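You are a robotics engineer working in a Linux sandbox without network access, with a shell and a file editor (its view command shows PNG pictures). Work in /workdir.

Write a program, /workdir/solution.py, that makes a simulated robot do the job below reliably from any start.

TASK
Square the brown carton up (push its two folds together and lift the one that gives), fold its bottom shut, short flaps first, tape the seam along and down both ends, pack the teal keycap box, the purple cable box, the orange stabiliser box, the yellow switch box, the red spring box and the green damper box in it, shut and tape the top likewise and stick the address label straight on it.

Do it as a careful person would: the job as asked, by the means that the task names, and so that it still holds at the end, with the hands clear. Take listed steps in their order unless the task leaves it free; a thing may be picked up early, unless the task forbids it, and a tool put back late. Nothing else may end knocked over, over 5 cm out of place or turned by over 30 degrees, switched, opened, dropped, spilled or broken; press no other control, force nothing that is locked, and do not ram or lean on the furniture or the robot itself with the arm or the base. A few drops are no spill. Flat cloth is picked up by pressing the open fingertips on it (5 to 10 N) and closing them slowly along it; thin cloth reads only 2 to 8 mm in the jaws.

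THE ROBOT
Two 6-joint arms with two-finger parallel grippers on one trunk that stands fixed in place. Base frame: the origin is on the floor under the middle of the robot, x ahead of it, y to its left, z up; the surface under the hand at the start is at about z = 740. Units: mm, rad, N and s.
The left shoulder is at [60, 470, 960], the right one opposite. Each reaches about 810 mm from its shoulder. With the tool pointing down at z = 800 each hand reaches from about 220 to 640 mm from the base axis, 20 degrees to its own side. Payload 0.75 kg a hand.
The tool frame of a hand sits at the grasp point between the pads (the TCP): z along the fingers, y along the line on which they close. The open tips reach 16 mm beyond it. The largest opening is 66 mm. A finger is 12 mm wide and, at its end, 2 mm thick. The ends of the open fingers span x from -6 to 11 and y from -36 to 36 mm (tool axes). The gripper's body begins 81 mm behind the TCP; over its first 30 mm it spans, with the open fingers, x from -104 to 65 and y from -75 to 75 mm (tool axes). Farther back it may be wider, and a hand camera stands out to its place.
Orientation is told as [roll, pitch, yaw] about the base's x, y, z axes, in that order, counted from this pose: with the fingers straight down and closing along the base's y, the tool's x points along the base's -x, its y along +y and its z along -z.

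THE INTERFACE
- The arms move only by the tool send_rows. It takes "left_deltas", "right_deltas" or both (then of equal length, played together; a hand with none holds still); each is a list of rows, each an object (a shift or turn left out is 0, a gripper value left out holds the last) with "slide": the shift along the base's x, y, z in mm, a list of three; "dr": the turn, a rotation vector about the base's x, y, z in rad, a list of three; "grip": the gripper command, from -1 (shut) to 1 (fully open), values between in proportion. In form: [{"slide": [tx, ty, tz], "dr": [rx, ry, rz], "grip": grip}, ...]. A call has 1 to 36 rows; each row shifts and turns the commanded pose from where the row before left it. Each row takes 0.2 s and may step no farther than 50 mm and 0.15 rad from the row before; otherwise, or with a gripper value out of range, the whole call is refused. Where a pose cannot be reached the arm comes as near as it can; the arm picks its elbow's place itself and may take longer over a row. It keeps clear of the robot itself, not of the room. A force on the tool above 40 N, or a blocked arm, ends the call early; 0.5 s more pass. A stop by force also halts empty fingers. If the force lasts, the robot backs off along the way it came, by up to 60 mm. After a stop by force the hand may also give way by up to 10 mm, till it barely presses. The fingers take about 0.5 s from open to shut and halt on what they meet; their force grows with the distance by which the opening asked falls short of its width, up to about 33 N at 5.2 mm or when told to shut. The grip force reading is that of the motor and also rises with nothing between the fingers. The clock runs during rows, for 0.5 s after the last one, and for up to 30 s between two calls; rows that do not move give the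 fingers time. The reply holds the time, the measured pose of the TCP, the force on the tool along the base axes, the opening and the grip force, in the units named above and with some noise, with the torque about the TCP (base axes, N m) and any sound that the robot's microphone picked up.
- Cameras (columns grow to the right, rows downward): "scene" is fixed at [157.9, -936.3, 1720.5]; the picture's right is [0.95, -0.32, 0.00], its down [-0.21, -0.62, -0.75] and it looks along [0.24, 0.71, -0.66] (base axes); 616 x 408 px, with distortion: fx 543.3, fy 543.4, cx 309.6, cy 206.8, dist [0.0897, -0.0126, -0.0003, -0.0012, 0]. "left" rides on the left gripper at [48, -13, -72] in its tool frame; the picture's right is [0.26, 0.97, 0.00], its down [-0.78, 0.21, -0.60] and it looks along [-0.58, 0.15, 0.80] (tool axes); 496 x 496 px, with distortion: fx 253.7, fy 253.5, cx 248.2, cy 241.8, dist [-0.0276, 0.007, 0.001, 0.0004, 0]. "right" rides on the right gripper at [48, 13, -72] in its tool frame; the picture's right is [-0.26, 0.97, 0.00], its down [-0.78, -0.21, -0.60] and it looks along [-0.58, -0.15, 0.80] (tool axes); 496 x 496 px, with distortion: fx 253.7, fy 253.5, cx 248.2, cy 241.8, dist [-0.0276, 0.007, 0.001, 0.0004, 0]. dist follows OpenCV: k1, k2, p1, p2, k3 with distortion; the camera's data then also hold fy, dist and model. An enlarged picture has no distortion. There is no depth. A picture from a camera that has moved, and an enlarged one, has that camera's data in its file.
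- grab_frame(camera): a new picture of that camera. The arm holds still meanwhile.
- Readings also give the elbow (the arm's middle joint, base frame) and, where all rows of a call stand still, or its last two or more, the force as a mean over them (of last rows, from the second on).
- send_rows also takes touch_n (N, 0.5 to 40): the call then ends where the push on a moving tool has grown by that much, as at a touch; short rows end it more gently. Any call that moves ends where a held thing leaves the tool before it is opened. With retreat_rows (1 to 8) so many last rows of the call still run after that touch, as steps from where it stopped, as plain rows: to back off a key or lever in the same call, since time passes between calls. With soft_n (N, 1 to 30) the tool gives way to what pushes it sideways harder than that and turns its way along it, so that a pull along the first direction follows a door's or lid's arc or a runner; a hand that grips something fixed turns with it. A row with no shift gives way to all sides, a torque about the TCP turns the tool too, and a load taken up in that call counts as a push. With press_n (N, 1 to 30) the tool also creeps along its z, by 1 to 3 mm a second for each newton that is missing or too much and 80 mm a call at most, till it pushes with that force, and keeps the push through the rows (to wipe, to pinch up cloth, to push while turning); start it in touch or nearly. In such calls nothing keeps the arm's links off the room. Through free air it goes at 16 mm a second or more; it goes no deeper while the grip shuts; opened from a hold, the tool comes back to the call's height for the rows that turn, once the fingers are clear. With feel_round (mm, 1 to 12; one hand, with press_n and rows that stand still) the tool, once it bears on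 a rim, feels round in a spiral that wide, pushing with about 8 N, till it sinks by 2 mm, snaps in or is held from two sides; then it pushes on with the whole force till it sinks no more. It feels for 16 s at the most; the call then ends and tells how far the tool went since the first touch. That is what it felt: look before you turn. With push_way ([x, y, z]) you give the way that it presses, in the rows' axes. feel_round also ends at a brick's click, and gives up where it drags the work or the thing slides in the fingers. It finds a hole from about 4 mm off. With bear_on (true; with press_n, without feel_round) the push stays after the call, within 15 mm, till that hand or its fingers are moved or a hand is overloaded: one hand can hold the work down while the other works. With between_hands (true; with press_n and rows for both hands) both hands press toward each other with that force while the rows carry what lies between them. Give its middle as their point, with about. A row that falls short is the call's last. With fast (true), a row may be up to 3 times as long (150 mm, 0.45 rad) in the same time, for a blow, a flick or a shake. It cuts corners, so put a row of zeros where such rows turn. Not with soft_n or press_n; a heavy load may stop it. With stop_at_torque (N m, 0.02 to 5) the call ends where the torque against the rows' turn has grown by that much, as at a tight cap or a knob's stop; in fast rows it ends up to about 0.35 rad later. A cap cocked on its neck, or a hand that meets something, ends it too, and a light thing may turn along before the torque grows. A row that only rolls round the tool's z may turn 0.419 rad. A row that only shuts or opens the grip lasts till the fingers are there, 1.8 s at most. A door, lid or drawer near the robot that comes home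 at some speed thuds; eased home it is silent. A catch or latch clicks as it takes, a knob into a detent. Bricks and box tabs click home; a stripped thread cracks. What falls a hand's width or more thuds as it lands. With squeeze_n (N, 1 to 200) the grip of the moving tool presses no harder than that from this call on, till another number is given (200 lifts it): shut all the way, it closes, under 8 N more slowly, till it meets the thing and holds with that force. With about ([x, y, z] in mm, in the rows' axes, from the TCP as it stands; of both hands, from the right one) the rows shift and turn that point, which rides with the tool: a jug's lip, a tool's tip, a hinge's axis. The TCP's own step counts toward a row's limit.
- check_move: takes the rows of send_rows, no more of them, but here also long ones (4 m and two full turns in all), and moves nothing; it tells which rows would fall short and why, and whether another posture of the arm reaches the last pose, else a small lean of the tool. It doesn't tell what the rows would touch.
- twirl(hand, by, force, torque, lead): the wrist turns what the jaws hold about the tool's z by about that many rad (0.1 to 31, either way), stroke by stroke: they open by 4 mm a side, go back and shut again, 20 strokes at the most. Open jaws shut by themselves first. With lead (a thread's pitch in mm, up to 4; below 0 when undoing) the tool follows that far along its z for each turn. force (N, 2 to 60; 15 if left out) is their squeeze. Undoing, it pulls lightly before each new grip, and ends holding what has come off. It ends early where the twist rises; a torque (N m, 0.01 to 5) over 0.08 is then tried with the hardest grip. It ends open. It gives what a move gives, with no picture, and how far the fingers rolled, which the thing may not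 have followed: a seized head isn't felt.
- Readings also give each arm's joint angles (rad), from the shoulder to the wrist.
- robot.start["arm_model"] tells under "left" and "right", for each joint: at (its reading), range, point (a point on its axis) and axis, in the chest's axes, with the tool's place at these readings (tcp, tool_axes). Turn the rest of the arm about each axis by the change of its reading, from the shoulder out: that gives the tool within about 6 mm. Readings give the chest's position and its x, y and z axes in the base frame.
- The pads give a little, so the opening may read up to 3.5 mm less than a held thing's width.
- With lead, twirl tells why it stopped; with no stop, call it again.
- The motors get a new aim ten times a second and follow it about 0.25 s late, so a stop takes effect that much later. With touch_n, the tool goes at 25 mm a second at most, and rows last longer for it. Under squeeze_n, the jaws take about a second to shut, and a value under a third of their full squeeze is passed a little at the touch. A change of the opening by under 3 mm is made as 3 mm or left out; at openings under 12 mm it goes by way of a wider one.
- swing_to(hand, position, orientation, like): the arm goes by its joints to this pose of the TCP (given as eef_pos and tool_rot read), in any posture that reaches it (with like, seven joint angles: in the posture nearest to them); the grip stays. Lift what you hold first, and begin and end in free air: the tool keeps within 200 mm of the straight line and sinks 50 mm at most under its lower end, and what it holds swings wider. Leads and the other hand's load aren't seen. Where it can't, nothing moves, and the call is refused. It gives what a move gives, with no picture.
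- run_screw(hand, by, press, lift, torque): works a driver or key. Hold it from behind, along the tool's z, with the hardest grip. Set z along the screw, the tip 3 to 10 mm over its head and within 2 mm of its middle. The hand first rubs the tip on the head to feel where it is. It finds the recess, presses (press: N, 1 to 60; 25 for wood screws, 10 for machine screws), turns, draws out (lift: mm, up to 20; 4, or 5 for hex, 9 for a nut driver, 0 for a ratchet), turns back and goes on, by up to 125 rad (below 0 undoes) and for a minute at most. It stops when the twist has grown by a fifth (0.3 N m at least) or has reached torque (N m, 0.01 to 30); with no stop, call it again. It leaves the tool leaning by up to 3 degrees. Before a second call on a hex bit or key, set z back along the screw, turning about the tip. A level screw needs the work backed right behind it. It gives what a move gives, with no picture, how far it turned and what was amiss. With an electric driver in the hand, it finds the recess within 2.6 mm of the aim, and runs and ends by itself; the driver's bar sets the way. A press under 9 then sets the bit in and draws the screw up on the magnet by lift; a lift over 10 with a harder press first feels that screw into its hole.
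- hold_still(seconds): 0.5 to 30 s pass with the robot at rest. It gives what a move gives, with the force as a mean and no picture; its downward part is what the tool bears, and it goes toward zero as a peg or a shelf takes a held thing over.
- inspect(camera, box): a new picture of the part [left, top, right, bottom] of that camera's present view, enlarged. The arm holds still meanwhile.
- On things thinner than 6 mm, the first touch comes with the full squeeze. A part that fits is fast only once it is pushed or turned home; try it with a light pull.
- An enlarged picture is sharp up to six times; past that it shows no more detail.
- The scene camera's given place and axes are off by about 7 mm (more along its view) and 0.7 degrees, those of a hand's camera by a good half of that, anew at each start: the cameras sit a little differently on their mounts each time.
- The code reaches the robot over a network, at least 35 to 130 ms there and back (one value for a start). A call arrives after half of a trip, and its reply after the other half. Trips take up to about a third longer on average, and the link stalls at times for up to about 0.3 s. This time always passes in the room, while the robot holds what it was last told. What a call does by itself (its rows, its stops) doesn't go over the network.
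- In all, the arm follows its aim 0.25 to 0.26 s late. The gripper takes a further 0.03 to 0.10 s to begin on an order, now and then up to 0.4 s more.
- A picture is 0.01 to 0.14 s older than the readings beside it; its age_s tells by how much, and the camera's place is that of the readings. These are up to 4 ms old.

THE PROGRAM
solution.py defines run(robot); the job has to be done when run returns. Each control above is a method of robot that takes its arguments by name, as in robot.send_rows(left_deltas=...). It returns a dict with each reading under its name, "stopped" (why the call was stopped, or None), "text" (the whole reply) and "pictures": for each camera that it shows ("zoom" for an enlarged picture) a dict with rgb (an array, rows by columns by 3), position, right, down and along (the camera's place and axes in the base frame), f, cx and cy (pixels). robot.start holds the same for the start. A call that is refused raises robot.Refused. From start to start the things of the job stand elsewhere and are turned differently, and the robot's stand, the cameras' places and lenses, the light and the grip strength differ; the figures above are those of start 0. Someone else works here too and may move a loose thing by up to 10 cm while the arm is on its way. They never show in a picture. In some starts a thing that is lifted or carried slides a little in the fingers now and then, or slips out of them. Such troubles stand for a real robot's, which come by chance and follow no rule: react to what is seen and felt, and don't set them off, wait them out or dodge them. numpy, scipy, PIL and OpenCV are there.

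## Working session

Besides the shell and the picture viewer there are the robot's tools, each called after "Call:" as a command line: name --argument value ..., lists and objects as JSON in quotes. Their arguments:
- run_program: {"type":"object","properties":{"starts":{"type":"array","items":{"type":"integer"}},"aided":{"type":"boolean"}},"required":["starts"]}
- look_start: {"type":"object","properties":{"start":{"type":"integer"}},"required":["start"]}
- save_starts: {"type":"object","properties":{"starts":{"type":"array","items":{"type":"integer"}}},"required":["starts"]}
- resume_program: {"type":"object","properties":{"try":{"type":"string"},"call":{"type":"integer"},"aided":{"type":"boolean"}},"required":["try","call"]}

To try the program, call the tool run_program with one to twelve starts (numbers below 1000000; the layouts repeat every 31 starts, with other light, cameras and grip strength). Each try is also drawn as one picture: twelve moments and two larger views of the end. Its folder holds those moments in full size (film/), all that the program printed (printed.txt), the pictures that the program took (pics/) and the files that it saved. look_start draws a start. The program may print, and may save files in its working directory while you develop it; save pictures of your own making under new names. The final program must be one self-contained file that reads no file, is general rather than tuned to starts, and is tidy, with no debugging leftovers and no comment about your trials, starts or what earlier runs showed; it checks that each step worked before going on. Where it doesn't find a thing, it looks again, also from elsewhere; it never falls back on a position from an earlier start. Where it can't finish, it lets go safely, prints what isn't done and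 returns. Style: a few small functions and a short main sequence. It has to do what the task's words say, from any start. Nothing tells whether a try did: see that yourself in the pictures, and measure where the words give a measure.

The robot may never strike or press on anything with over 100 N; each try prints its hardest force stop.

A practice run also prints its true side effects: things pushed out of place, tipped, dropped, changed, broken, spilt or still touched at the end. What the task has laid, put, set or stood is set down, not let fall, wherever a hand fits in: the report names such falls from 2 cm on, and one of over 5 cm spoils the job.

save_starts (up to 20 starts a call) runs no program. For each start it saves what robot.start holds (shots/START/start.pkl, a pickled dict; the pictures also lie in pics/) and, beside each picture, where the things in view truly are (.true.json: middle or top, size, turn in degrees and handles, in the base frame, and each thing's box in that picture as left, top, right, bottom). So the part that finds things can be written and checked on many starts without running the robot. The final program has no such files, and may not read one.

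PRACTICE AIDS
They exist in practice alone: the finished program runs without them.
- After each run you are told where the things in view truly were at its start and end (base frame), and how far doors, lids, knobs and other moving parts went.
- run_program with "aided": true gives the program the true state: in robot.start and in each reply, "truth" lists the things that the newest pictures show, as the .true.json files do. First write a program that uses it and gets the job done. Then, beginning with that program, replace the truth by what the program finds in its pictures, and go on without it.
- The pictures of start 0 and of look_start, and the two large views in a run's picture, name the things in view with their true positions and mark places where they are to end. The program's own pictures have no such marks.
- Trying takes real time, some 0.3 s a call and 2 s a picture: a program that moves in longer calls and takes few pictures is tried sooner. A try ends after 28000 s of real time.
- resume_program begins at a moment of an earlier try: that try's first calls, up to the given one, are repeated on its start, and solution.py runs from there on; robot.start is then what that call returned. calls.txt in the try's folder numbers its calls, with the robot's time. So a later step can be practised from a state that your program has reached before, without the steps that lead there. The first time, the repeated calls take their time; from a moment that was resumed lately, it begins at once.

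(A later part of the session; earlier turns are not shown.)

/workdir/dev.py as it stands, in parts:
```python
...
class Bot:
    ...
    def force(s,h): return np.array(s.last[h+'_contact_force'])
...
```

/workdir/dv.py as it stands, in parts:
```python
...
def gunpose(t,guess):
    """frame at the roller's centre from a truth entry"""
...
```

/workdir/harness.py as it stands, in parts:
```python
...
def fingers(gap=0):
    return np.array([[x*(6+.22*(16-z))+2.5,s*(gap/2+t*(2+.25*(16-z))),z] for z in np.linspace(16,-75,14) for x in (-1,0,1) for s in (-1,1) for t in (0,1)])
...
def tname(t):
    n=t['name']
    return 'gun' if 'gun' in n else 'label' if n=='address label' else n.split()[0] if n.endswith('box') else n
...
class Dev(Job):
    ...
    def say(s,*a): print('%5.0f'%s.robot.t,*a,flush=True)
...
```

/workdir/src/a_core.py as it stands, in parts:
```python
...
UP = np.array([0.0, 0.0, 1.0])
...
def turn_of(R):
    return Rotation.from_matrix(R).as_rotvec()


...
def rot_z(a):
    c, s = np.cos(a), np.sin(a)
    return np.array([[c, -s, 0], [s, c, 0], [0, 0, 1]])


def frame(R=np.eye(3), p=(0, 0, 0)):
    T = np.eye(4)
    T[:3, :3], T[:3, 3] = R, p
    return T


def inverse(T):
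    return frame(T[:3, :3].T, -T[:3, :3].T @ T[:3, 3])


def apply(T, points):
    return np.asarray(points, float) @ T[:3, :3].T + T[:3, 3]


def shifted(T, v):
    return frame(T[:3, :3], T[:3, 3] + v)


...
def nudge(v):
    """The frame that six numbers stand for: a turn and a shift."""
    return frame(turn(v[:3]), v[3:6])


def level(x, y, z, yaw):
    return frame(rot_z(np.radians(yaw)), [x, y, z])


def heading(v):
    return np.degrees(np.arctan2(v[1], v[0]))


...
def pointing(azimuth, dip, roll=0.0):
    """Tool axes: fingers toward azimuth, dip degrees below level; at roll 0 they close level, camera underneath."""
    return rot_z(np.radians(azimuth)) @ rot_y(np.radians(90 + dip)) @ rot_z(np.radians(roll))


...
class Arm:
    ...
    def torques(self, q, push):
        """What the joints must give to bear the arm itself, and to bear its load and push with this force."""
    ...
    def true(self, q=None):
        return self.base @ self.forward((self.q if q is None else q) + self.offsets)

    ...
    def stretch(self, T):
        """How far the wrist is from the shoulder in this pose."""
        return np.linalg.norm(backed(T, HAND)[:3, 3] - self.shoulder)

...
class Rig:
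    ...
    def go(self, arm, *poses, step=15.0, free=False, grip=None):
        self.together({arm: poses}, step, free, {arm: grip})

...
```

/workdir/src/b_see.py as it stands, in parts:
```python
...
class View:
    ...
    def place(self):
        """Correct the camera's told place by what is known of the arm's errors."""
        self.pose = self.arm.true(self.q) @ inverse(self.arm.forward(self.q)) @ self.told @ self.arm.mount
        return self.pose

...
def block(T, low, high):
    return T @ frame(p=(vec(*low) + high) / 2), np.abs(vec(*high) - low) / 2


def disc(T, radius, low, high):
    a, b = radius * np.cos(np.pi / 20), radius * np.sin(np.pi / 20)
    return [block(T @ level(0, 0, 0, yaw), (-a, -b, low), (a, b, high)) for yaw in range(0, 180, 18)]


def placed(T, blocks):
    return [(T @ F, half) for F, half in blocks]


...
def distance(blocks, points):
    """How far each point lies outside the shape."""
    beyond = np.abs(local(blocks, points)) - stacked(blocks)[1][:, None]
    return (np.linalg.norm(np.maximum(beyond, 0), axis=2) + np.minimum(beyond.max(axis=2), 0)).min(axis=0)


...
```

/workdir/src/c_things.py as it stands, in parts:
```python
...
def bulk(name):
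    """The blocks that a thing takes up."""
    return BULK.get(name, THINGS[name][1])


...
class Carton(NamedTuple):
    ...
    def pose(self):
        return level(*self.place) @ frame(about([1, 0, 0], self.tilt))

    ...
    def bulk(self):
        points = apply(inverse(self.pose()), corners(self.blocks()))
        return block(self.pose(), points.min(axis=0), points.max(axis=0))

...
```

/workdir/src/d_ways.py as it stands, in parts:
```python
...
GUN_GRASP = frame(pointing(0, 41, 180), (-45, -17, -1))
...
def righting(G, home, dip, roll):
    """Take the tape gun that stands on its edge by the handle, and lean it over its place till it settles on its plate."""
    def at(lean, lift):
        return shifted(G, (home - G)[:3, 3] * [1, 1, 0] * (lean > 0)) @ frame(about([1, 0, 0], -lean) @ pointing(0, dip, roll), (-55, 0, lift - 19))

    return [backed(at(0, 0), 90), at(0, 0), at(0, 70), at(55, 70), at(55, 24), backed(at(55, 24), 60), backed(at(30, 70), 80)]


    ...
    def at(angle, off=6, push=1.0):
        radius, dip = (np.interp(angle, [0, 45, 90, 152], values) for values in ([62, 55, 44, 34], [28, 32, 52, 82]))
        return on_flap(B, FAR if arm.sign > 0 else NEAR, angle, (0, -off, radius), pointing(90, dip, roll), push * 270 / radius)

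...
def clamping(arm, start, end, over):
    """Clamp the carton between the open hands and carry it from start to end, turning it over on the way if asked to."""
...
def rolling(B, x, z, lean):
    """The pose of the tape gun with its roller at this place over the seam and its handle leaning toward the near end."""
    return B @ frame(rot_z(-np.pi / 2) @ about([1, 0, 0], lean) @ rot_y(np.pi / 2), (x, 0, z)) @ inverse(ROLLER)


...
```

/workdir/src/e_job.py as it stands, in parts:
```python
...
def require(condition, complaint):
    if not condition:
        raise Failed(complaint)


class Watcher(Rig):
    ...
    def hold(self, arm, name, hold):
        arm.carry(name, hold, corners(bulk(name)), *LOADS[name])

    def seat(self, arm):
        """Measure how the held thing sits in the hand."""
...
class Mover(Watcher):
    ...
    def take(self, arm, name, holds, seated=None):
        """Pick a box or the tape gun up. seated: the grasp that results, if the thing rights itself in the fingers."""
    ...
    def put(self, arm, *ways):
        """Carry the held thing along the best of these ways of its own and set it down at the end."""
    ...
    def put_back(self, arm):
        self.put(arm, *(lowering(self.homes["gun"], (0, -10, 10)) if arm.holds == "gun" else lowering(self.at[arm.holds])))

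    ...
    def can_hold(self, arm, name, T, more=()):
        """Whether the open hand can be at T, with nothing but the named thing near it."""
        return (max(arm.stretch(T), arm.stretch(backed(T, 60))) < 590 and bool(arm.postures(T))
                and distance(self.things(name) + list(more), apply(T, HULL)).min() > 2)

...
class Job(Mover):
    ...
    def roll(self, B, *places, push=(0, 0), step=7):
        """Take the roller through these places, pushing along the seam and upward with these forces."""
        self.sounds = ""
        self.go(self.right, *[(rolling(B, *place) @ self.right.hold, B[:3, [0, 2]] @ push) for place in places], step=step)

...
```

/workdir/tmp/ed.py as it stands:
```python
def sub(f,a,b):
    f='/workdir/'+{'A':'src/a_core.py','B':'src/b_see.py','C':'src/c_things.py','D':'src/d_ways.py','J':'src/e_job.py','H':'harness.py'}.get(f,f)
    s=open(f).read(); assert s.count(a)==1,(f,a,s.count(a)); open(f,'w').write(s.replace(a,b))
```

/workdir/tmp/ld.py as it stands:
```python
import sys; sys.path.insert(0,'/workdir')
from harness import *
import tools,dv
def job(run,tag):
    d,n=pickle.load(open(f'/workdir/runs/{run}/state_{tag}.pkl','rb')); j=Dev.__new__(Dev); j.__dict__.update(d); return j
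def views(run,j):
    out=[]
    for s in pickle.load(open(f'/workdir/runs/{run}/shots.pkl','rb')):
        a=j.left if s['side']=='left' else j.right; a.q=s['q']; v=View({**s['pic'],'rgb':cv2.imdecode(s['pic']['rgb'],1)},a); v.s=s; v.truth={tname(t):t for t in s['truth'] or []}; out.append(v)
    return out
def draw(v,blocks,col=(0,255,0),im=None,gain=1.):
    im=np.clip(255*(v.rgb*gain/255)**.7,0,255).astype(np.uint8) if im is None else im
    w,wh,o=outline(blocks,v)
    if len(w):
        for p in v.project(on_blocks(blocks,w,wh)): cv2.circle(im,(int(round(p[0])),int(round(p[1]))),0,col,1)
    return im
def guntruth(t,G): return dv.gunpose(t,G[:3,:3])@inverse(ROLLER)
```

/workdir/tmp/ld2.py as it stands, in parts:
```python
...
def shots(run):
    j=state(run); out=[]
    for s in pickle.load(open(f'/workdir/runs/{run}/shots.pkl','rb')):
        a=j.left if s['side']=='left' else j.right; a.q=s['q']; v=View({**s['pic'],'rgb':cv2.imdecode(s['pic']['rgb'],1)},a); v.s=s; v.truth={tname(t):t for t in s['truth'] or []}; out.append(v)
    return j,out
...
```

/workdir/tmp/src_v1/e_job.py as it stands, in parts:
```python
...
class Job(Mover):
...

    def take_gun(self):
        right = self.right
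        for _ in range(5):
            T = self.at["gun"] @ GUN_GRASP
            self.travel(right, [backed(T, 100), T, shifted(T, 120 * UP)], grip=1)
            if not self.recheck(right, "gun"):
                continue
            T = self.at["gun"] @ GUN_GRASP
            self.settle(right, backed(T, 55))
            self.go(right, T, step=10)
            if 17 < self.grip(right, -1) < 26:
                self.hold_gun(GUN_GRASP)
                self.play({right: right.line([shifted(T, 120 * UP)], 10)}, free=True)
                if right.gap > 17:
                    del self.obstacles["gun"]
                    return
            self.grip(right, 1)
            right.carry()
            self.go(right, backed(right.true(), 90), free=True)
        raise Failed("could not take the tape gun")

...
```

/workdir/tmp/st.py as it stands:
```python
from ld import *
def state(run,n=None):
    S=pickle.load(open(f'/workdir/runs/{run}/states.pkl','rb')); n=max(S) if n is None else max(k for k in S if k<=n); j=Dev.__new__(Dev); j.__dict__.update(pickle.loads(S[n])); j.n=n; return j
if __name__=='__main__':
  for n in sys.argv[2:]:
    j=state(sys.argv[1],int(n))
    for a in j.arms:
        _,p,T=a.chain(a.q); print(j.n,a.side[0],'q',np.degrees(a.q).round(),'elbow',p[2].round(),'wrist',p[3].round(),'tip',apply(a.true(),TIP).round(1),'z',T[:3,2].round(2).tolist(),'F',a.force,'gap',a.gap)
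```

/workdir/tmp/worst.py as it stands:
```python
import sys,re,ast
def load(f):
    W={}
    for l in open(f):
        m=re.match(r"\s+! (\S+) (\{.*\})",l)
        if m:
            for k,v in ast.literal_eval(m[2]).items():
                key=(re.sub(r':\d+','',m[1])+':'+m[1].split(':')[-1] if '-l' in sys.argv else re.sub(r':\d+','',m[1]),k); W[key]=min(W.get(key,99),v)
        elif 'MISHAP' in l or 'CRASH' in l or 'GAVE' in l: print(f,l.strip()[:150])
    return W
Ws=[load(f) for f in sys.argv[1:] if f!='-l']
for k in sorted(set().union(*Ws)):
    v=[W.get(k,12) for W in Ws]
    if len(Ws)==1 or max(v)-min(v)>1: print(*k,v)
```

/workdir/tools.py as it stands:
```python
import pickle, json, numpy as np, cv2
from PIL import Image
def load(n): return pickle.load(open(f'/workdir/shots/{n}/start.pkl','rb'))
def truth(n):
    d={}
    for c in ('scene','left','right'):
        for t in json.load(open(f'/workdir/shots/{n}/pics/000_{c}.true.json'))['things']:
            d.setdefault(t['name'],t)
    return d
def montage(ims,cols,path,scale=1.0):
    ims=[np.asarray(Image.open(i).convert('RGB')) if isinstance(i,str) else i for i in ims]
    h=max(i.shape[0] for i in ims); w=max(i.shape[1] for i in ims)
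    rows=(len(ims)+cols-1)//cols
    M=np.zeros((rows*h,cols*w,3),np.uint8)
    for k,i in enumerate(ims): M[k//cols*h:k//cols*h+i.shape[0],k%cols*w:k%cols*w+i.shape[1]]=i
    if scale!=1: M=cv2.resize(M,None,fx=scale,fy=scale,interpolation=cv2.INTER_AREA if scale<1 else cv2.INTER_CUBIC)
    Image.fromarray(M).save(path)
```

```bash
cd /workdir/tmp && cat > g2.py <<'E'
from st import *
j=state('098_start2'); R=j.right; G=j.homes.get('gun',j.at['gun'])
shape=placed(G,HANDLE+disc(ROLL,54,-21,29)+[block(HERE,(-21,-63,-29),(154,63,-21)),block(HERE,(100,-63,-29),(154,30,27))])
way,back=clamping(R,j.taping,PACKING,True); P=np.r_[BODY,fingers(56)]; print(j.taping[:3,3])
for T,_ in way[:5]:
    d=distance(shape,apply(T,P)); k=d.argmin(); print(d.min().round(),P[k].round(),apply(T,P[k]).round(),apply(inverse(G)@T,P[k]).round())
S=pickle.load(open('/workdir/runs/098_start7/states.pkl','rb')); last=None
for n in sorted(S):
    d=pickle.loads(S[n])
    if 'gun' in d['at']:
        g=(*d['at']['gun'][:2,3].round(),round(heading(d['at']['gun'][:3,0])))
        if g!=last: print(n,g,'home',d['homes'].get('gun',np.eye(4))[:2,3].round())
        last=g
E
python3 g2.py; head -12 ../runs/098_start7/printed.txt | cut -c1-150
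```

```text
[385. -20. 869.]
46.0 [-104.   15. -108.] [ 296. -280.  831.] [-154.  -29.   62.]
-2.0 [-104.   25. -118.] [ 313. -264.  783.] [-134.  -17.   14.]
1.0 [-104.   25. -129.] [ 315. -261.  786.] [-132.  -13.   17.]
13.0 [-104.   25. -129.] [ 316. -258.  798.] [-131.  -11.   29.]
23.0 [-104.   25. -129.] [ 384. -241.  808.] [-60.  -7.  39.]
21 (np.float64(585.0), np.float64(-283.0), 3) home [0. 0.]
126 (np.float64(584.0), np.float64(-284.0), 3) home [0. 0.]
128 (np.float64(585.0), np.float64(-283.0), 3) home [0. 0.]
154 (np.float64(585.0), np.float64(-283.0), -7) home [0. 0.]
170 (np.float64(585.0), np.float64(-280.0), -6) home [0. 0.]
172 (np.float64(586.0), np.float64(-280.0), -6) home [0. 0.]
198 (np.float64(586.0), np.float64(-280.0), -16) home [0. 0.]
214 (np.float64(588.0), np.float64(-277.0), -16) home [0. 0.]
216 (np.float64(589.0), np.float64(-276.0), -16) home [0. 0.]
251 (np.float64(589.0), np.float64(-276.0), -26) home [0. 0.]
410 (np.float64(589.0), np.float64(-278.0), -26) home [0. 0.]
412 (np.float64(590.0), np.float64(-278.0), -26) home [0. 0.]
437 (np.float64(590.0), np.float64(-278.0), -36) home [0. 0.]
444 (np.float64(587.0), np.float64(-278.0), -36) home [0. 0.]
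446 (np.float64(589.0), np.float64(-278.0), -36) home [0. 0.]
[461.0, 85.0, 742.0]
layout 7
   25   note label [ 456. -415.  818.] err [5.6 0.2 2.8] 0.6
   25 == 0 look round done at call 21
   25 == 1 choose the places done at call 21
   97 == 2 make room done at call 49
  114   carton [412. 104. 827. -90.] skew 2 [-0. -0. -0.  0.] [0.84, 0.86] | err [-1.31  3.1   3.23] [-0.18  0.06  0.32] skew 2 fb0
  125   feel right 1.0
  153   carton [413. 115. 825. -90.] skew 31 [-0. -0. -0.  0.] [0.8, 0.47, 0.38] | err [-1.71  3.54  1.38] [-0.25 -0.05  0.31] skew 30 
  193   carton [415.  35. 826. -89.] skew 91 [-0. -0. -0.  0.] [0.79, 0.25, 0.23, 0.27] | err [-1.33  3.96  1.98] [-0.08 -0.08  0.42] skew 91 
  193 == 3 square the carton up done at call 80
  219   carton [387.  21. 871. -90.] skew 88 [ 0.  0. -1. -0.] [0.95, 0.3] | err [-0.07  3.46  1.61] [-0.   -0.03  0.56] skew 88 bb0 fb0
```

```bash
cd /workdir/tmp && cat ld2.py; grep -n "def gunpose" -A14 ../dv.py; ls seat* 2>/dev/null
```

```text
from st import *
def shots(run):
    j=state(run); out=[]
    for s in pickle.load(open(f'/workdir/runs/{run}/shots.pkl','rb')):
        a=j.left if s['side']=='left' else j.right; a.q=s['q']; v=View({**s['pic'],'rgb':cv2.imdecode(s['pic']['rgb'],1)},a); v.s=s; v.truth={tname(t):t for t in s['truth'] or []}; out.append(v)
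    return j,out
def show(ims,cols=3,name='m'):
    while len(ims)%cols: ims.append(np.zeros_like(ims[0]))
    cv2.imwrite(f'/workdir/tmp/{name}.png',np.vstack([np.hstack(ims[i:i+cols]) for i in range(0,len(ims),cols)])[...,::-1])
59:def gunpose(t,guess):
60-    """frame at the roller's centre from a truth entry"""
61-    def res(v):
62-        Q=turn(v)@guess
63-        return np.r_[Q@[-93.4,-17,0]-(np.array(t['handles'][0])-t['centre']),
64-                     (np.degrees(np.arccos(abs(Q[2,2])))-min(t['tilt'],180-t['tilt']))*1.5,
65-                     1.5*np.hypot(*Q[:2,0])*((np.degrees(np.arctan2(Q[1,0],Q[0,0]))-t['yaw']+180)%360-180),v*3]
66-    Q=turn(least_squares(res,np.zeros(3)).x)@guess
67-    return frame(Q,np.array(t['centre'])+Q@GUN_C)
68-def gun_axes(az,a):
69-    """gun upright, drawn toward azimuth az, handle leaning a degrees that way"""
70-    return rot_z(D(az+90))@about([1,0,0],a)@rot_y(D(90))
71-H60=pointing(0,90).T@rot_y(D(60))
72-def gun_now(b,arm,show=True):
73-    t=b.thing('blue tape gun')
```

```bash
cd /workdir/tmp && cat > seat.py <<'E'
from ld2 import *
import dv,glob
C=[]
for f in sorted(glob.glob('/workdir/runs/09[0128]*/shots.pkl')):
    run=f.split('/')[-2]
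    try: j,V=shots(run)
    except Exception as e: print(run,repr(e)); continue
    for v in V:
        t=v.truth.get('gun')
        if v.arm is j.right and t and t['centre'][2]>800:
            tool=v.pose@inverse(v.arm.eye@v.arm.mount); tool=shifted(tool,-j.bias)
            if np.linalg.norm(tool[:3,3]-t['centre'])>110: continue
            G=dv.gunpose(t,(tool@inverse(GUN_GRASP))[:3,:3])@inverse(ROLLER)
            H=inverse(G)@tool; del v.s['pic']; C.append((run,v.s['t'],v,H))
pickle.dump(C,open('seats.pkl','wb')); print(len(C))
E
python3 seat.py; cat > seat2.py <<'E'
from ld2 import *
C=pickle.load(open('seats.pkl','rb'))
def desc(H): return np.r_[H[:3,3]-GUN_GRASP[:3,3],np.degrees(turn_of(H[:3,:3]@GUN_GRASP[:3,:3].T))]
def old(v,hold):
    tool=v.pose@inverse(v.arm.eye@v.arm.mount)
    x,share,length=fit(lambda x: placed(tool@nudge(x)@inverse(hold),THINGS['gun'][1]),'cool',[v],np.zeros(6),[0.02,0.1,0.02,8,2,8],(30,20,10,5,3))
    return hold@inverse(nudge(x)),share,length
if __name__=='__main__':
  for k,(run,t,v,H) in enumerate(C):
    h,share,length=old(v,GUN_GRASP); e=apply(inverse(h),ROLLER[:3,3]) ; e=apply(H,e)-ROLLER[:3,3]
    if abs(desc(h)[4]-desc(H)[4])>2 or length<50 or 'start7' in run: print(k,run,int(t),'true',desc(H).round().astype(int),'fit',desc(h).round().astype(int),'%.2f'%share,length,'roller err',e.round())
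E
python3 seat2.py
```

```text
119
2 090_start1 791 true [ 6 -2 -3  0 -5  5] fit [-3 -1  0  1 -7  3] 0.55 76 roller err [10.  5. -9.]
12 090_start12 455 true [ 3  0 -1  1 -3  5] fit [-2 -1  0  0 -5  2] 0.51 72 roller err [ 6. 11. -9.]
17 090_start12 580 true [ 2  0 -4 -1 -2  6] fit [-3 -1 -3  0 -5  2] 0.48 66 roller err [  6.  14. -10.]
18 090_start12 585 true [ 2  0 -4  0 -2  5] fit [ 1 -1 -5  1 -5  3] 0.59 80 roller err [ 2.  7. -8.]
19 090_start12 591 true [ 2  0 -5  0 -2  4] fit [ 1 -1 -6  1 -5  3] 0.57 78 roller err [  2.   6. -10.]
24 090_start18 476 true [-1 -4 -7  1 -1  5] fit [ 0 -2 -7  0 -6  3] 0.52 65 roller err [ -0.   5. -15.]
27 090_start8 413 true [-3  2 -6  0 -2  5] fit [-6 -1 -3 -1 -4  1] 0.42 55 roller err [  5.  17. -12.]
29 091_start1 367 true [ 1 -1  0  7 -5  0] fit [-4 -1  9  1 -2  0] 0.60 87 roller err [ 5. -0. -1.]
52 092_start12 1073 true [ 2  1  2  1 -6  4] fit [ 2 -2  1  2 -8  3] 0.71 101 roller err [ 0.  6. -6.]
58 092_start15 1054 true [ 3  0 -1  1 -4  5] fit [-4 -1 -2  1 -8  3] 0.55 71 roller err [  7.   8. -10.]
63 092_start20 414 true [-1 -2  0  2 -4  5] fit [ 0 -2 -3  0 -6  1] 0.30 39 roller err [ 1. 14. -3.]
74 098_start2 442 true [-7 -5  2  2 -7  4] fit [ 0  0  0 -1 -9  0] 0.36 46 roller err [-5. 10. -7.]
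77 098_start3 476 true [-4 -2  0  1 -3  4] fit [-3 -1 -2  1 -6  2] 0.44 55 roller err [-0.  5. -8.]
92 098_start6 468 true [-6  1  0  2 -6  4] fit [-8 -2 11  0  0  3] 0.36 49 roller err [3. 6. 9.]
97 098_start6 939 true [-1  0  1  1 -7  0] fit [ 7  2 -1 -1 -4  0] 0.57 68 roller err [-7. -3.  7.]
104 098_start7 334 true [ 8  0 15  1 -3  0] fit [-4  0  3 -1  4  0] 0.24 34 roller err [12.  1. 33.]
105 098_start7 352 true [ 4  1  9 10 -3 -1] fit [-4  0  5 -1  5  0] 0.29 37 roller err [ 7. -5. 22.]
106 098_start7 392 true [  0   1  16   1 -13   0] fit [6 0 0 0 0 1] 0.31 44 roller err [-11.  -0.  58.]
107 098_start7 460 true [ 6  1 14  0 -4  0] fit [-10  -1   5  -1   0  -1] 0.30 43 roller err [17.  5. 23.]
108 098_start7 477 true [ 1  3  9  0 -7 -1] fit [ 8  0  4 -1  3  0] 0.41 60 roller err [-10.  -1.  37.]
109 098_start7 518 true [ -2   2  15   1 -13   0] fit [ 7  0 -2 -1  5  1] 0.35 50 roller err [-20.  -1.  72.]
110 098_start7 588 true [ 5  2  1  1 -5  0] fit [ 3 -1  0  1 -6 -1] 0.77 109 roller err [ 3.  5. -2.]
111 098_start7 605 true [ 1  3 -3  0 -5 -1] fit [ 0 -1  3  1 -5  0] 0.60 87 roller err [ 1.  2. -6.]
112 098_start7 671 true [ 2  2  1  1 -5  4] fit [ 0 -1  0  2 -7  3] 0.83 117 roller err [ 2.  6. -4.]
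113 098_start7 1097 true [ 4  2 -1  2 -4  0] fit [ 3 -1 -1  1 -5  0] 0.80 113 roller err [ 2.  4. -4.]
114 098_start7 1113 true [ 0  2 -4  0 -4 -1] fit [ 0 -1  2  1 -4  0] 0.62 88 roller err [ 0.  1. -6.]
115 098_start7 1141 true [ 2  3  0  0 -4  0] fit [ 1 -1 -1  0 -5 -1] 0.75 105 roller err [ 1.  5. -3.]
116 098_start7 1172 true [ 3  3 -1  3 -3  0] fit [ 2  0 -1  1 -5  0] 0.81 113 roller err [ 1.  5. -6.]
117 098_start7 1188 true [-1  2 -3 -1 -4  0] fit [-3 -2  1  1 -4  0] 0.73 103 roller err [ 3.  3. -4.]
118 098_start7 1255 true [ 0  3  0  2 -4  5] fit [-1 -2 -1  1 -6  3] 0.67 93 roller err [ 2. 10. -5.]
```

```bash
cd /workdir/tmp && cat > g3.py <<'E'
from st import *
import glob
for run in sys.argv[1:]:
    S=pickle.load(open(f'/workdir/runs/{run}/states.pkl','rb')); prev=[]
    for n in sorted(S):
        j=Dev.__new__(Dev); j.__dict__.update(pickle.loads(S[n])); R=j.right
        if R.holds=='gun' and prev and not prev[-1].right.holds:
            for p in prev[-2:]+[j]:
                r=p.right; G=prev[-1].at['gun']; H=inverse(G)@r.true(); Hg=inverse(G)@r.true(r.goal); own,other=r.torques(r.q,np.zeros(3))
                print(run[4:],n,'tcp',(H[:3,3]-GUN_GRASP[:3,3]).round(),'goal',(Hg[:3,3]-GUN_GRASP[:3,3]).round(),np.degrees(turn_of(H[:3,:3]@GUN_GRASP[:3,:3].T)).round(),'q',np.degrees(r.q).round(),'str %.0f'%r.stretch(r.true()),'F',r.force.round(),'tau %.1f'%((own+other)[1]/1000),r.gap)
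        prev.append(j)
E
python3 g3.py 098_start7 098_start4 091_start1
```

```text
start7 131 tcp [-0.  1. 50.] goal [-0.  1. 50.] [ 0. -0.  0.] q [  26.   29.  116. -127.   22.  -42.] str 367 F [-6.  0.  5.] tau -7.4 65.8
start7 131 tcp [ 4.  1. 14.] goal [ 0. -0.  0.] [-1. -2.  1.] q [  26.   36.  115. -138.   27.  -31.] str 371 F [-18.  -1.  24.] tau -7.6 42.7
start7 131 tcp [ -1.  -3. 111.] goal [ -1.  -3. 111.] [-0.  0. -0.] q [ 26.  19. 116. -98.  19. -72.] str 369 F [ 1.  0. -9.] tau -9.5 21.7
start7 175 tcp [-1.  0. 48.] goal [-1.  0. 48.] [0. 0. 0.] q [  31.   31.  113. -104.   29.  -54.] str 382 F [0. 1. 2.] tau -7.5 65.8
start7 175 tcp [ 1. -1. 13.] goal [-0.  0. -0.] [-1. -1.  1.] q [  31.   37.  112. -114.   32.  -44.] str 385 F [-26.  -6.  28.] tau -7.7 42.7
start7 175 tcp [  1.  -4. 113.] goal [  1.  -4. 113.] [-0.  0. -1.] q [ 31.  22. 112. -84.  29. -77.] str 387 F [  1.  -0. -11.] tau -9.7 21.7
start7 219 tcp [-1.  0. 49.] goal [-1.  0. 49.] [ 0.  0. -0.] q [ 35.  34. 107. -87.  37. -62.] str 407 F [-6. -5.  3.] tau -7.9 65.8
start7 219 tcp [1. 0. 1.] goal [-0. -0.  0.] [-0.  0. -0.] q [ 34.  41. 105. -95.  37. -53.] str 414 F [-6. -4.  5.] tau -8.1 42.7
start7 219 tcp [  0.  -3. 112.] goal [  0.  -3. 112.] [-0.  0. -0.] q [ 34.  25. 106. -75.  39. -78.] str 410 F [  1.  -0. -11.] tau -10.0 21.7
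start7 415 tcp [-0.  1. 51.] goal [-0.  1. 51.] [ 0. -0.  0.] q [ 37.  37.  99. -75.  46. -65.] str 435 F [0. 2. 3.] tau -8.2 65.8
start7 415 tcp [ 2. -1.  0.] goal [-0.  0.  0.] [-0. -0. -0.] q [ 37.  44.  98. -80.  45. -58.] str 440 F [-7. -4.  4.] tau -8.4 42.7
start7 415 tcp [  1.  -2. 113.] goal [  1.  -2. 113.] [-0.  0. -0.] q [ 37.  29.  98. -67.  49. -77.] str 438 F [  2.  -0. -11.] tau -10.4 21.7
start7 449 tcp [-1.  0. 50.] goal [-1.  0. 50.] [ 0. -0.  0.] q [ 39.  41.  91. -66.  56. -67.] str 465 F [0. 0. 3.] tau -8.6 65.8
start7 449 tcp [ 0. -1.  0.] goal [ 0. -0.  0.] [-0. -0.  0.] q [ 39.  48.  90. -69.  53. -60.] str 467 F [-6. -4.  5.] tau -8.8 42.7
start7 449 tcp [  1.  -2. 112.] goal [  1.  -2. 112.] [-0.  0. -0.] q [ 39.  34.  90. -61.  59. -76.] str 467 F [  0.   1. -10.] tau -10.8 21.7
start4 131 tcp [-1. -1. 51.] goal [-1. -1. 51.] [0. 0. 0.] q [  44.   16.  146. -137.   36.  -11.] str 232 F [ 3.  4. -7.] tau -4.9 66.0
start4 131 tcp [-1.  0. -0.] goal [0. 0. 0.] [-0.  0.  0.] q [  44.   29.  144. -145.   45.    0.] str 241 F [-4. -3.  6.] tau -5.4 43.0
start4 131 tcp [ -2.  -1. 113.] goal [ -2.  -1. 113.] [-0.  0. -0.] q [  44.    1.  145. -113.   28.  -38.] str 238 F [ -1.   1. -10.] tau -6.2 21.8
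start4 323 tcp [-1. -2. 49.] goal [-1. -2. 49.] [ 0. -0. -0.] q [  44.   16.  147. -136.   37.  -10.] str 230 F [2. 1. 4.] tau -4.9 66.0
start4 323 tcp [-1.  1. -1.] goal [0. 0. 0.] [-0.  0.  0.] q [  44.   29.  145. -145.   45.    0.] str 239 F [-3. -2.  6.] tau -5.4 43.0
start4 323 tcp [ -1.   2. 113.] goal [ -1.   2. 113.] [-0.  1.  1.] q [  44.    1.  145. -112.   28.  -39.] str 238 F [ -1.   0. -10.] tau -6.1 21.8
start4 357 tcp [ 0.  2. 49.] goal [ 0.  2. 49.] [ 0. -0.  0.] q [  45.   16.  146. -137.   37.  -10.] str 232 F [-5. -4.  4.] tau -4.9 65.8
start4 357 tcp [ 0. -1. -0.] goal [ 0.  0. -0.] [-0. -0.  0.] q [  44.   29.  145. -145.   45.    1.] str 239 F [-3. -2.  6.] tau -5.4 42.8
start4 357 tcp [  1.  -2. 114.] goal [  1.  -2. 114.] [-0.  0. -0.] q [  44.    1.  145. -112.   28.  -38.] str 238 F [ -0.   1. -11.] tau -6.1 21.8
start1 134 tcp [-1.  1. 49.] goal [-1.  1. 49.] [-0. -0. -0.] q [  28.   23.  129. -143.   27.  -20.] str 314 F [ 1. -0.  3.] tau -6.4 66.0
start1 134 tcp [2. 1. 4.] goal [0. 0. 0.] [-0. -0.  0.] q [  28.   32.  127. -151.   34.  -12.] str 321 F [-5. -2.  9.] tau -6.8 66.0
start1 134 tcp [ -0.  -2. 114.] goal [ -0.  -2. 114.] [-0.  0. -0.] q [  28.   12.  128. -116.   18.  -49.] str 317 F [ 0.  1. -9.] tau -8.3 21.8
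start1 330 tcp [-1. -0. 48.] goal [-1. -0. 48.] [ 0.  1. -0.] q [  28.   24.  128. -141.   26.  -22.] str 318 F [-2.  1.  3.] tau -6.5 66.0
start1 330 tcp [1. 1. 2.] goal [0. 0. 0.] [-0. -0.  0.] q [  29.   33.  127. -150.   33.  -12.] str 324 F [-5. -3.  5.] tau -6.8 66.0
start1 330 tcp [ -1.   1. 113.] goal [ -1.   1. 113.] [0. 0. 0.] q [  29.   13.  127. -115.   18.  -49.] str 321 F [  0.   1. -10.] tau -8.4 21.8
```

```bash
cd /workdir/tmp && cat > g4.py <<'E'
from st import *
import tools,glob
known={}
for f in sorted(glob.glob('/workdir/runs/0*/shots.pkl')):
    n=int(f.split('/')[-2].split('start')[1])%31
    if n in known: continue
    for s in pickle.load(open(f,'rb'))[:16]:
        if s['t']<40:
            for t in s['truth'] or []:
                if 'gun' in t['name']: known[n]=t
pickle.dump(known,open('guns.pkl','wb'))
for n in range(31):
    T={tname(t):t for t in tools.truth(n).values()}; g=T.get('gun') or known.get(n); l=T['label']
    L=level(*l['centre'],l['yaw']+90)
    if not g: print(n,'?',l['centre']); continue
    G=level(*g['centre'],g['yaw'])
    print(n,np.round(g['centre']),round(g['yaw']),np.round(l['centre']),round(l['yaw']+90),[int(distance(placed(L,BULK['label']),apply(G@frame(pointing(0,d,180),(-45,-17,-1)),BODY)).min()) for d in (41,50,60)])
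E
python3 g4.py
```

```text
0 [ 495. -271.  769.] 10 [ 561. -400.  815.] 0 [77, 68, 58]
1 [ 513. -263.  769.] 11 [ 460. -418.  815.] -5 [-8, -3, 8]
2 [ 445. -221.  769.] 10 [ 511. -350.  815.] 0 [77, 68, 58]
3 [ 428. -261.  769.] 11 [ 477. -401.  815.] -2 [66, 59, 50]
4 [ 419. -262.  769.] 10 [ 482. -417.  815.] 0 [80, 71, 61]
5 [ 462. -210.  769.] 6 [ 524. -386.  815.] 0 [87, 78, 68]
6 [ 429. -319.  769.] 7 [ 472. -472.  815.] 4 [63, 55, 47]
7 [ 583. -288.  769.] 2 [ 453. -418.  815.] 4 [-15, -3, 8]
8 [ 445. -171.  769.] 10 [ 511. -300.  815.] 0 [77, 68, 58]
9 ? [607.0, -487.0, 815.0]
10 ? [623.0, -355.0, 815.0]
11 [ 485. -217.  769.] 3 [ 373. -375.  815.] 9 [-1, -1, 8]
12 [ 474. -210.  769.] 4 [ 633. -396.  815.] 8 [179, 167, 154]
13 ? [568.0, -482.0, 815.0]
14 ? [487.0, -463.0, 815.0]
15 [ 468. -288.  769.] -1 [ 395. -432.  815.] 21 [4, 4, 8]
16 ? [561.0, -400.0, 815.0]
17 [ 455. -211.  769.] 12 [ 579. -374.  815.] 2 [132, 121, 110]
18 [ 459. -404.  769.] 7 [ 486. -563.  815.] 1 [51, 45, 40]
19 ? [561.0, -350.0, 815.0]
20 [ 469. -170.  769.] 9 [ 607. -336.  815.] 17 [141, 131, 119]
21 ? [602.0, -470.0, 815.0]
22 ? [561.0, -400.0, 815.0]
23 ? [511.0, -500.0, 815.0]
24 ? [561.0, -500.0, 815.0]
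25 [ 426. -374.  769.] 6 [ 584. -523.  815.] 13 [159, 146, 132]
26 [ 436. -257.  769.] 5 [ 448. -440.  815.] 3 [48, 45, 43]
27 ? [672.0, -391.0, 815.0]
28 ? [450.0, -389.0, 815.0]
29 ? [449.0, -389.0, 815.0]
30 ? [622.0, -411.0, 815.0]
```

```bash
cd /workdir && for d in 41 50 58; do sed -i "s/^GUN_GRASP = frame(pointing(0, [0-9]*, 180)/GUN_GRASP = frame(pointing(0, $d, 180)/" src/d_ways.py; python3 harness.py 2,8,18,7 > tmp/dry_$d.txt 2>&1; done; sed -i "s/^GUN_GRASP = frame(pointing(0, [0-9]*, 180)/GUN_GRASP = frame(pointing(0, 41, 180)/" src/d_ways.py; python3 tmp/worst.py -l tmp/dry_41.txt tmp/dry_50.txt tmp/dry_58.txt
```

```text
tmp/dry_58.txt 304 MISHAP at call 112 approach:152 < take:164 < tape:418
tmp/dry_58.txt 306 MISHAP at call 114 approach:152 < take:164 < tape:418
tmp/dry_58.txt 308 MISHAP at call 116 approach:152 < take:164 < tape:418
tmp/dry_58.txt 311 MISHAP at call 118 approach:152 < take:164 < tape:418
tmp/dry_58.txt 313 MISHAP at call 120 approach:152 < take:164 < tape:418
tmp/dry_58.txt 315 MISHAP at call 122 approach:152 < take:164 < tape:418
tmp/dry_58.txt 317 MISHAP at call 124 approach:152 < take:164 < tape:418
tmp/dry_58.txt 317 GAVE UP tape the bottom
put_back>put:176 rstretch [12, 7, 12]
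put_back>put:182 rshelf [2, 12, 12]
put_back>put:183 rshelf [-11, 3, 12]
put_back>put:183 rthings [3, 12, 12]
put_back>put:188 rshelf [-11, 3, 12]
put_back>put:188 rthings [3, 12, 12]
take>approach:155 rjump [12, 8, 12]
take>approach:155 rlimit [6, 9, 12]
take>approach:156 rlimit [5, 5, 9]
take>approach:156 rshelf [-7, 3, 12]
take>approach:156 rthings [3, 3, 10]
tape>take:171 rjump [12, -24, 12]
tape>take:171 rlimit [5, 5, 12]
tape>take:171 rshelf [-7, 3, 12]
tape>take:171 rthings [3, 3, 10]
```

```bash
cd /workdir && grep -n -B6 -A8 "MISHAP" runs/098_start3/printed.txt | cut -c1-170; cd tmp; cat > g5.py <<'E'
from ld2 import *
j,V=shots('098_start3')
for n in (314,315,316,317):
    s=state('098_start3',n); L=s.left; print(s.n,'green',s.at['green'][:3,3].round(),round(heading(s.at['green'][:3,0])),'tcp',L.true()[:3,3].round(),L.true()[:3,2].round(2).tolist(),L.force,L.gap,np.degrees(L.q).round())
for v in V:
    if 'green' in v.truth and 760<v.s['t']<860: t=v.truth['green']; print(round(v.s['t']),v.s['side'],t['centre'],t['yaw'],t.get('tilt'))
print(j.bias)
E
python3 g5.py; sed -n 312,320p ../runs/098_start3/calls.txt
```

```text
31-  659   carton [366.  45. 792. -15.] skew 92 [-57.  -2. -50.  -0.] [0.91]
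32-  675 == 13 pack the orange box done at call 277
33-  689   carton [368.  45. 792. -15.] skew 92 [-57.  -2. -50.  -0.] [0.9] | err [1.68 3.32 1.13] [-0.26  0.28  0.61] skew 86 ft-56
34-  702 == 14 pack the yellow box done at call 293
35-  717   carton [367.  44. 792. -14.] skew 92 [-56.  -2. -49.  -0.] [0.87] | err [1.4  1.9  1.65] [ 0.04 -0.01  0.29] skew 87 bt-55 ft-56 lt0
36-  730 == 15 pack the red box done at call 309
37:  744 MISHAP at call 317 take:168 < pack:485 < <lambda>:572
38-Mishap: the fingers missed the green thing
39-  752   carton [367.  44. 793. -15.] skew 92 [-56.  -2. -55.   0.] [0.72] | err [1.57 2.07 2.93] [ 0.1  -0.12  0.07] skew 87 bt-55 fb90 ft-56 lt0 rb89
40-  778   carton [368.  44. 793. -15.] skew 92 [-58.  -2. -52.  -0.] [0.88] | err [1.76 2.55 2.95] [-0.26  0.28  0.55] skew 86 ft-56
41-  791 == 16 pack the green box done at call 342
42-  798   carton [368.  44. 795. -15.] skew 93 [-58.  -1. -55.   0.] [0.7] | err [2.5 1.8 4.8] [-0.   -0.1  -0.28] skew 87 bt-55 ft-56 lt0 rb89
43-  878   carton [363.  37. 793. -14.] skew 91 [49. 92. 51. 92.] [0.82, 0.68, 0.69, 0.5] | err [1.68 0.64 2.67] [ 0.08 -0.02 -0.4 ] skew 90 bt51 fb90 ft47 lt87 rt87
44-  878 == 17 shut the top done at call 363
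45-  897   carton [362.  38. 793. -14.] skew 90 [50. 92. 53. 92.] [0.81] | err [0.49 1.52 2.64] [-0.    0.01 -0.28] skew 90 bt51 ft47 lt87 rt87
314 green [528. 429. 758.] -60 tcp [525. 429. 805.] [-0.02, -0.0, -1.0] [-10.2   0.    1.4] 65.9 [  5.  35.  89.   1.  58. -55.]
315 green [528. 429. 758.] -60 tcp [530. 430. 772.] [0.01, 0.01, -1.0] [ 1.5 -0.2  2.5] 65.9 [  5.  39.  89.  -0.  52. -54.]
315 green [528. 429. 758.] -60 tcp [530. 430. 772.] [0.01, 0.01, -1.0] [ 1.5 -0.2  2.5] 65.9 [  5.  39.  89.  -0.  52. -54.]
315 green [528. 429. 758.] -60 tcp [530. 430. 772.] [0.01, 0.01, -1.0] [ 1.5 -0.2  2.5] 65.9 [  5.  39.  89.  -0.  52. -54.]
763 left [545.0, 382.0, 758.0] 120.0 0
767 left [545.0, 382.0, 758.0] 120.0 0
769 left [545.0, 382.0, 758.0] 120.0 0
778 right [545.0, 383.0, 835.0] 120.0 0
782 left [373.0, 68.0, 928.0] 75.0 0
796 left [363.0, 41.0, 800.0] 74.0 5
798 right [363.0, 41.0, 800.0] 74.0 5
[ 2.08  1.45 -0.  ]
312 737.0 s send_rows
313 737.1 s grab_frame
314 738.6 s send_rows
315 740.4 s send_rows
316 743.1 s send_rows
317 744.3 s send_rows
318 747.1 s send_rows
319 750.7 s send_rows
320 750.7 s grab_frame
```

```bash
cd /workdir/tmp && cat > g6.py <<'E'
from st import *
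import glob
E={}
for f in sorted(glob.glob('/workdir/runs/09[128]*/states.pkl')):
    run=f.split('/')[-2]; S=pickle.load(open(f,'rb')); prev=None
    for n in sorted(S):
        j=Dev.__new__(Dev); j.__dict__.update(pickle.loads(S[n]))
        if prev:
            for a,b in zip(j.arms,prev.arms):
                if a.holds and not b.holds:
                    e=(b.true()-b.true(b.goal))[:3,3]; E.setdefault('box' if a.holds in BOXES else a.holds,[]).append((*e,np.linalg.norm(b.force)))
                    if abs(e[2])>5 or np.linalg.norm(e)>7: print(run,n,a.holds,e.round(),b.force)
        prev=j
for k,v in E.items(): print(k,len(v),np.mean(v,0),np.std(v,0))
E
python3 g6.py
```

```text
091_start1 192 teal [ 2. -2.  7.] [-0.4 -0.9  8.8]
091_start8 210 purple [ 4.  3. 12.] [-5.9  2.4 19.3]
092_start15 274 teal [ 3. -1.  5.] [-2.5 -1.1 19.3]
092_start15 340 red [5. 1. 8.] [-5.4  1.1 19.3]
092_start26 200 teal [1. 1. 6.] [2.5 0.1 4.3]
098_start2 205 teal [-1.  0. 13.] [2.4 0.7 3.4]
098_start2 253 purple [-1.  0.  5.] [2.2 1.4 5.4]
098_start7 131 gun [ 4.  2. 14.] [-17.8  -1.   23.6]
098_start7 175 gun [ 1. -1. 13.] [-26.5  -6.2  28. ]
098_start7 279 teal [3. 0. 7.] [ 1.5 -0.6 14.2]
box 128 [ 0.23 -0.02  0.72  6.41] [1.45 1.13 2.45 4.93]
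gun 34 [ 0.35 -0.06  1.42  8.88] [1.22 1.29 3.15 6.57]
label 10 [ 0.11 -0.28 -0.03  7.06] [0.4  0.53 0.27 1.14]
```

```bash
cd /workdir && cp -r src old/src_098 && cat > tmp/e1.py <<'E'
from ed import sub
sub('J','''        self.at, self.homes, self.table, self.carton, self.outcomes = {}, {}, None, None, []
''','''        self.at, self.table, self.carton, self.outcomes = {}, None, None, []
        self.lifted, self.home = {}, None          # the grasps of things not yet set down; where the tape gun belongs
''')
sub('J','''        self.at[name], self.obstacles[name] = pose, placed(pose, bulk(name))
        return pose
''','''        self.at[name], self.obstacles[name] = pose, placed(pose, bulk(name))
        if name == "gun" and name not in self.lifted and (self.home is None or not alike(pose, self.home, 32, 16)):
            self.home = pose
        return pose
''')
sub('J','if name == "gun" else None\n','if name == "gun" and name in self.lifted else None\n')
sub('J','righting(pose, self.homes.get("gun", pose), dip, roll)','righting(pose, self.home, dip, roll)')
sub('J','''require(np.linalg.norm(pose[:3, 3] - before[:3, 3]) < 18 and pose[:3, 0] @ before[:3, 0] > 0.98, f"the''','''require(alike(pose, before, 18, 11.5), f"the''')
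sub('A','''def blend(A, B, t):''','''def alike(A, B, mm, degrees):
    """Whether two poses differ by less than this, seen from above."""
    return np.linalg.norm(A[:2, 3] - B[:2, 3]) < mm and abs(heading(rot_z(-np.radians(heading(A[:3, 0]))) @ B[:3, 0])) < degrees


def blend(A, B, t):''')
sub('C','''        return np.linalg.norm(self.place[:2] - T[:2, 3]) < mm and abs(heading(T[:3, :3].T @ self.pose()[:3, 0])) < degrees
''','''        return alike(self.pose(), T, mm, degrees)
''')
sub('J','''        self.hold(arm, name, hold if seated is None else seated)
        self.homes.setdefault(name, self.at[name])
''','''        self.lifted[name] = hold if seated is None else seated
        self.hold(arm, name, self.lifted[name])
''')
sub('J','frame(GUN_GRASP[:3, :3], arm.hold[:3, 3])','frame(self.lifted[name][:3, :3], arm.hold[:3, 3])')
sub('J','del self.homes[name]','del self.lifted[name]')
sub('J','''        self.put(arm, *(lowering(self.homes["gun"], (0, -10, 10)) if arm.holds == "gun" else lowering(self.at[arm.holds])))
''','''        """Set the held thing down where it was. The tape gun may go a little aside, so that the hand has room."""
        if arm.holds == "gun":
            spots = [self.home @ level(0, aside, 0, yaw) for aside, yaw in ((0, 0), (0, -10), (0, 10), (18, -12))]
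            spots = [spot for spot in spots if self.can_hold(arm, "gun", spot @ GUN_GRASP)] or spots[-1:]
        else:
            spots = either_way(self.at[arm.holds])
        self.put(arm, *map(lowering, spots))

    def take_gun(self):
        """Pick the tape gun up. If the hand has no room for that, first take it from higher up and set it aside."""
        right, pose = self.right, self.at["gun"]
        steep = [H for H in STEEP_GRASPS if self.can_hold(right, "gun", pose @ H)]
        if steep and not self.can_hold(right, "gun", pose @ GUN_GRASP):
            self.take(right, "gun", steep)
            self.put_back(right)
        self.take(right, "gun", [GUN_GRASP])
''')
sub('J','ways = [way for way in lowering(spot) if','ways = [way for way in map(lowering, either_way(spot)) if')
sub('D','''def lowering(spot, yaws=(0, 180)):
    """The ways of a thing down on a spot, turned by any of these angles."""
    return [[shifted(spot @ level(0, 0, 0, yaw), lift * UP) for lift in (85, 22, 0)] for yaw in yaws]
''','''def either_way(spot):
    return [spot, spot @ level(0, 0, 0, 180)]


def lowering(spot):
    """The way of a thing down on a spot."""
    return [shifted(spot, lift * UP) for lift in (85, 22, 0)]
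''')
sub('D','GUN_GRASP = frame(pointing(0, 41, 180), (-45, -17, -1))','GUN_GRASP, *STEEP_GRASPS = (frame(pointing(0, dip, 180), (-45, -17, -1)) for dip in (41, 58, 54, 63))')
sub('J','''        self.take(right, "gun", [GUN_GRASP])
        self.seat(right)
''','''        self.take_gun()
        self.seat(right)
''')
sub('J','''        if "gun" in self.homes:
            if not self.right.holds:
                self.take(self.right, "gun", [GUN_GRASP])
''','''        if "gun" in self.lifted:
            if not self.right.holds:
                self.take_gun()
''')
sub('J','''        self.sounds = ""
        self.go(self.right, *[(rolling(B, *place) @ self.right.hold, B[:3, [0, 2]] @ push) for place in places], step=step)
''','''        right, self.sounds = self.right, ""
        poses = [(rolling(B, *place) @ right.hold, B[:3, [0, 2]] @ push) for place in places]
        try:
            self.go(right, *poses, step=step)
        except Failed:          # the tape ties the gun to the carton, so the best way out is on
            require(right.gap > 17, "the tape gun slipped")
            self.go(right, poses[-1], step=step / 2)
''')
sub('J','self.roll(B, (160, 40, 15), (150, 5, 5), (138, 0, 5), step=12)','self.roll(B, (156, 45, 15), (145, 15, 5), (138, 0, 5), step=10)')
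sub('J','((160, 95, 30), (160, 40, 15), (150, 5, 5), (115','((160, 95, 30), (156, 45, 15), (138, 0, 5), (115')
sub('H',"G=T.get('gun') or dict(","G=T.get('gun') or pickle.load(open('/workdir/tmp/guns.pkl','rb')).get(n) or dict(")
E
cd tmp && python3 e1.py && cd .. && grep -n "homes\|^PACKING" src/*.py harness.py; sed -i 's/^    def take_gun(self):/    def take_gun(self):/' src/e_job.py; python3 harness.py 1,7,11,15,18,8,2 > tmp/dry_d.txt 2>&1; grep -E "^--- |7 tape|8 put|18 tape|19 put|MISHAP|GAVE|CRASH|END" tmp/dry_d.txt | cut -c1-150;  python3 tmp/worst.py tmp/dry_d.txt | grep -E "take|put"
```

```text
src/e_job.py:10:PACKING = level(364, 26, TABLE + 50, -21)          # where the open carton is within reach for packing and for taping
--- start 1
  936 END
--- start 7
  958 END
--- start 11
  913 END
--- start 15
  944 END
--- start 18
 1003 END
--- start 8
  932 END
--- start 2
  956 END
carry>put lcarton [6]
carry>put lstretch [6]
carry>take lcarton [8]
carry>take llimit [5]
carry>take lshelfload [5]
carry>take rlimit [9]
pack>put lcarton [9]
pack>put lstretch [3]
put_back>put rshelf [-7]
put_back>put rthings [-3]
stick_label>take_label rshelf [9]
take>approach lcarton [8]
take>approach llimit [5]
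take>approach lshelf [10]
take>approach rlimit [0]
take>approach rshelf [-7]
take>approach rthings [-3]
take_gun>take rlimit [0]
take_gun>take rshelf [-7]
take_gun>take rthings [-3]
take_label>approach rshelf [9]
```

```bash
cd /workdir && cat > tmp/e2.py <<'E'
from ed import sub
sub('A','''    """Whether two poses differ by less than this, seen from above."""
    return np.linalg.norm(A[:2, 3] - B[:2, 3]) < mm and abs(heading(rot_z(-np.radians(heading(A[:3, 0]))) @ B[:3, 0])) < degrees''','''    """Whether two poses differ by less than this, seen from above."""
    return np.linalg.norm(A[:2, 3] - B[:2, 3]) < mm and A[:3, 0] @ B[:3, 0] > np.cos(np.radians(degrees))''')
sub('H','''    def feel_table(s,arm,T):''','''    def take(s,arm,name,holds,seated=None):
        super().take(arm,name,holds,seated)
        if name=='gun' and holds[0] is not GUN_GRASP: s.say('  steep grasp',round(np.degrees(np.arcsin(-s.lifted[name][2,2]))))
    def put(s,arm,*ways):
        name=arm.holds; super().put(arm,*ways)
        if name=='gun' and not alike(s.home,s.at[name],1,1): s.say('  gun put aside',(inverse(s.home)@s.at[name])[:2,3].round(),round(heading((inverse(s.home)@s.at[name])[:3,0])))
    def feel_table(s,arm,T):''')
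E
cd tmp && python3 e2.py && cd .. && python3 harness.py 1,7,11,15,18,8,2 > tmp/dry_d.txt 2>&1; grep -E "^--- |steep|aside|MISHAP|GAVE|CRASH|END|rlimit|rthings" tmp/dry_d.txt | grep -v move_carton | cut -c1-150
```

```text
--- start 1
      ! take:167>approach:159 {'rthings': -3}
      ! take_gun:209>take:174 {'rthings': -3}
      ! put_back:200>put:185 {'rthings': 11}
      ! put_back:200>put:186 {'rthings': -3}
      ! put_back:200>put:191 {'rthings': -3}
      ! take:167>approach:159 {'rthings': -3}
      ! take_gun:209>take:174 {'rthings': -3}
      ! put_back:200>put:185 {'rthings': 11}
      ! put_back:200>put:186 {'rthings': -3}
      ! put_back:200>put:191 {'rthings': -3}
  936 END
--- start 7
  278   steep grasp 63
  287   gun put aside [ 0. 18.] -12
  382   gun put aside [ 0. 18.] -12
  856   gun put aside [ 0. 18.] -12
  958 END
--- start 11
  256   steep grasp 63
  264   gun put aside [0. 0.] -10
  358   gun put aside [0. 0.] -10
  811   gun put aside [0. 0.] -10
  913 END
--- start 15
      ! take:167>approach:159 {'rshelf': 1, 'rthings': 9}
      ! take_gun:209>take:174 {'rshelf': 1, 'rthings': 9}
  386   gun put aside [ 0. 18.] -12
  841   gun put aside [ 0. 18.] -12
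  944 END
--- start 18
      ! take:167>approach:159 {'rlimit': 9}
      ! carry:248>take:174 {'rlimit': 9}
      ! take:167>approach:155 {'rlimit': 0}
      ! take:167>approach:158 {'rlimit': 0}
      ! take:167>approach:158 {'rlimit': 0}
      ! take:167>approach:159 {'rlimit': 0, 'rshelf': 0}
      ! take_gun:209>take:174 {'rlimit': 0, 'rshelf': 0}
      ! attempt:582>tape:449 {'rlimit': 0}
  407   gun put aside [0. 0.] -10
  899   gun put aside [0. 0.] -10
 1003 END
--- start 8
  364   gun put aside [0. 0.] -10
  832   gun put aside [0. 0.] -10
  932 END
--- start 2
  366   gun put aside [0. 0.] -10
  856   gun put aside [0. 0.] -10
  956 END
```

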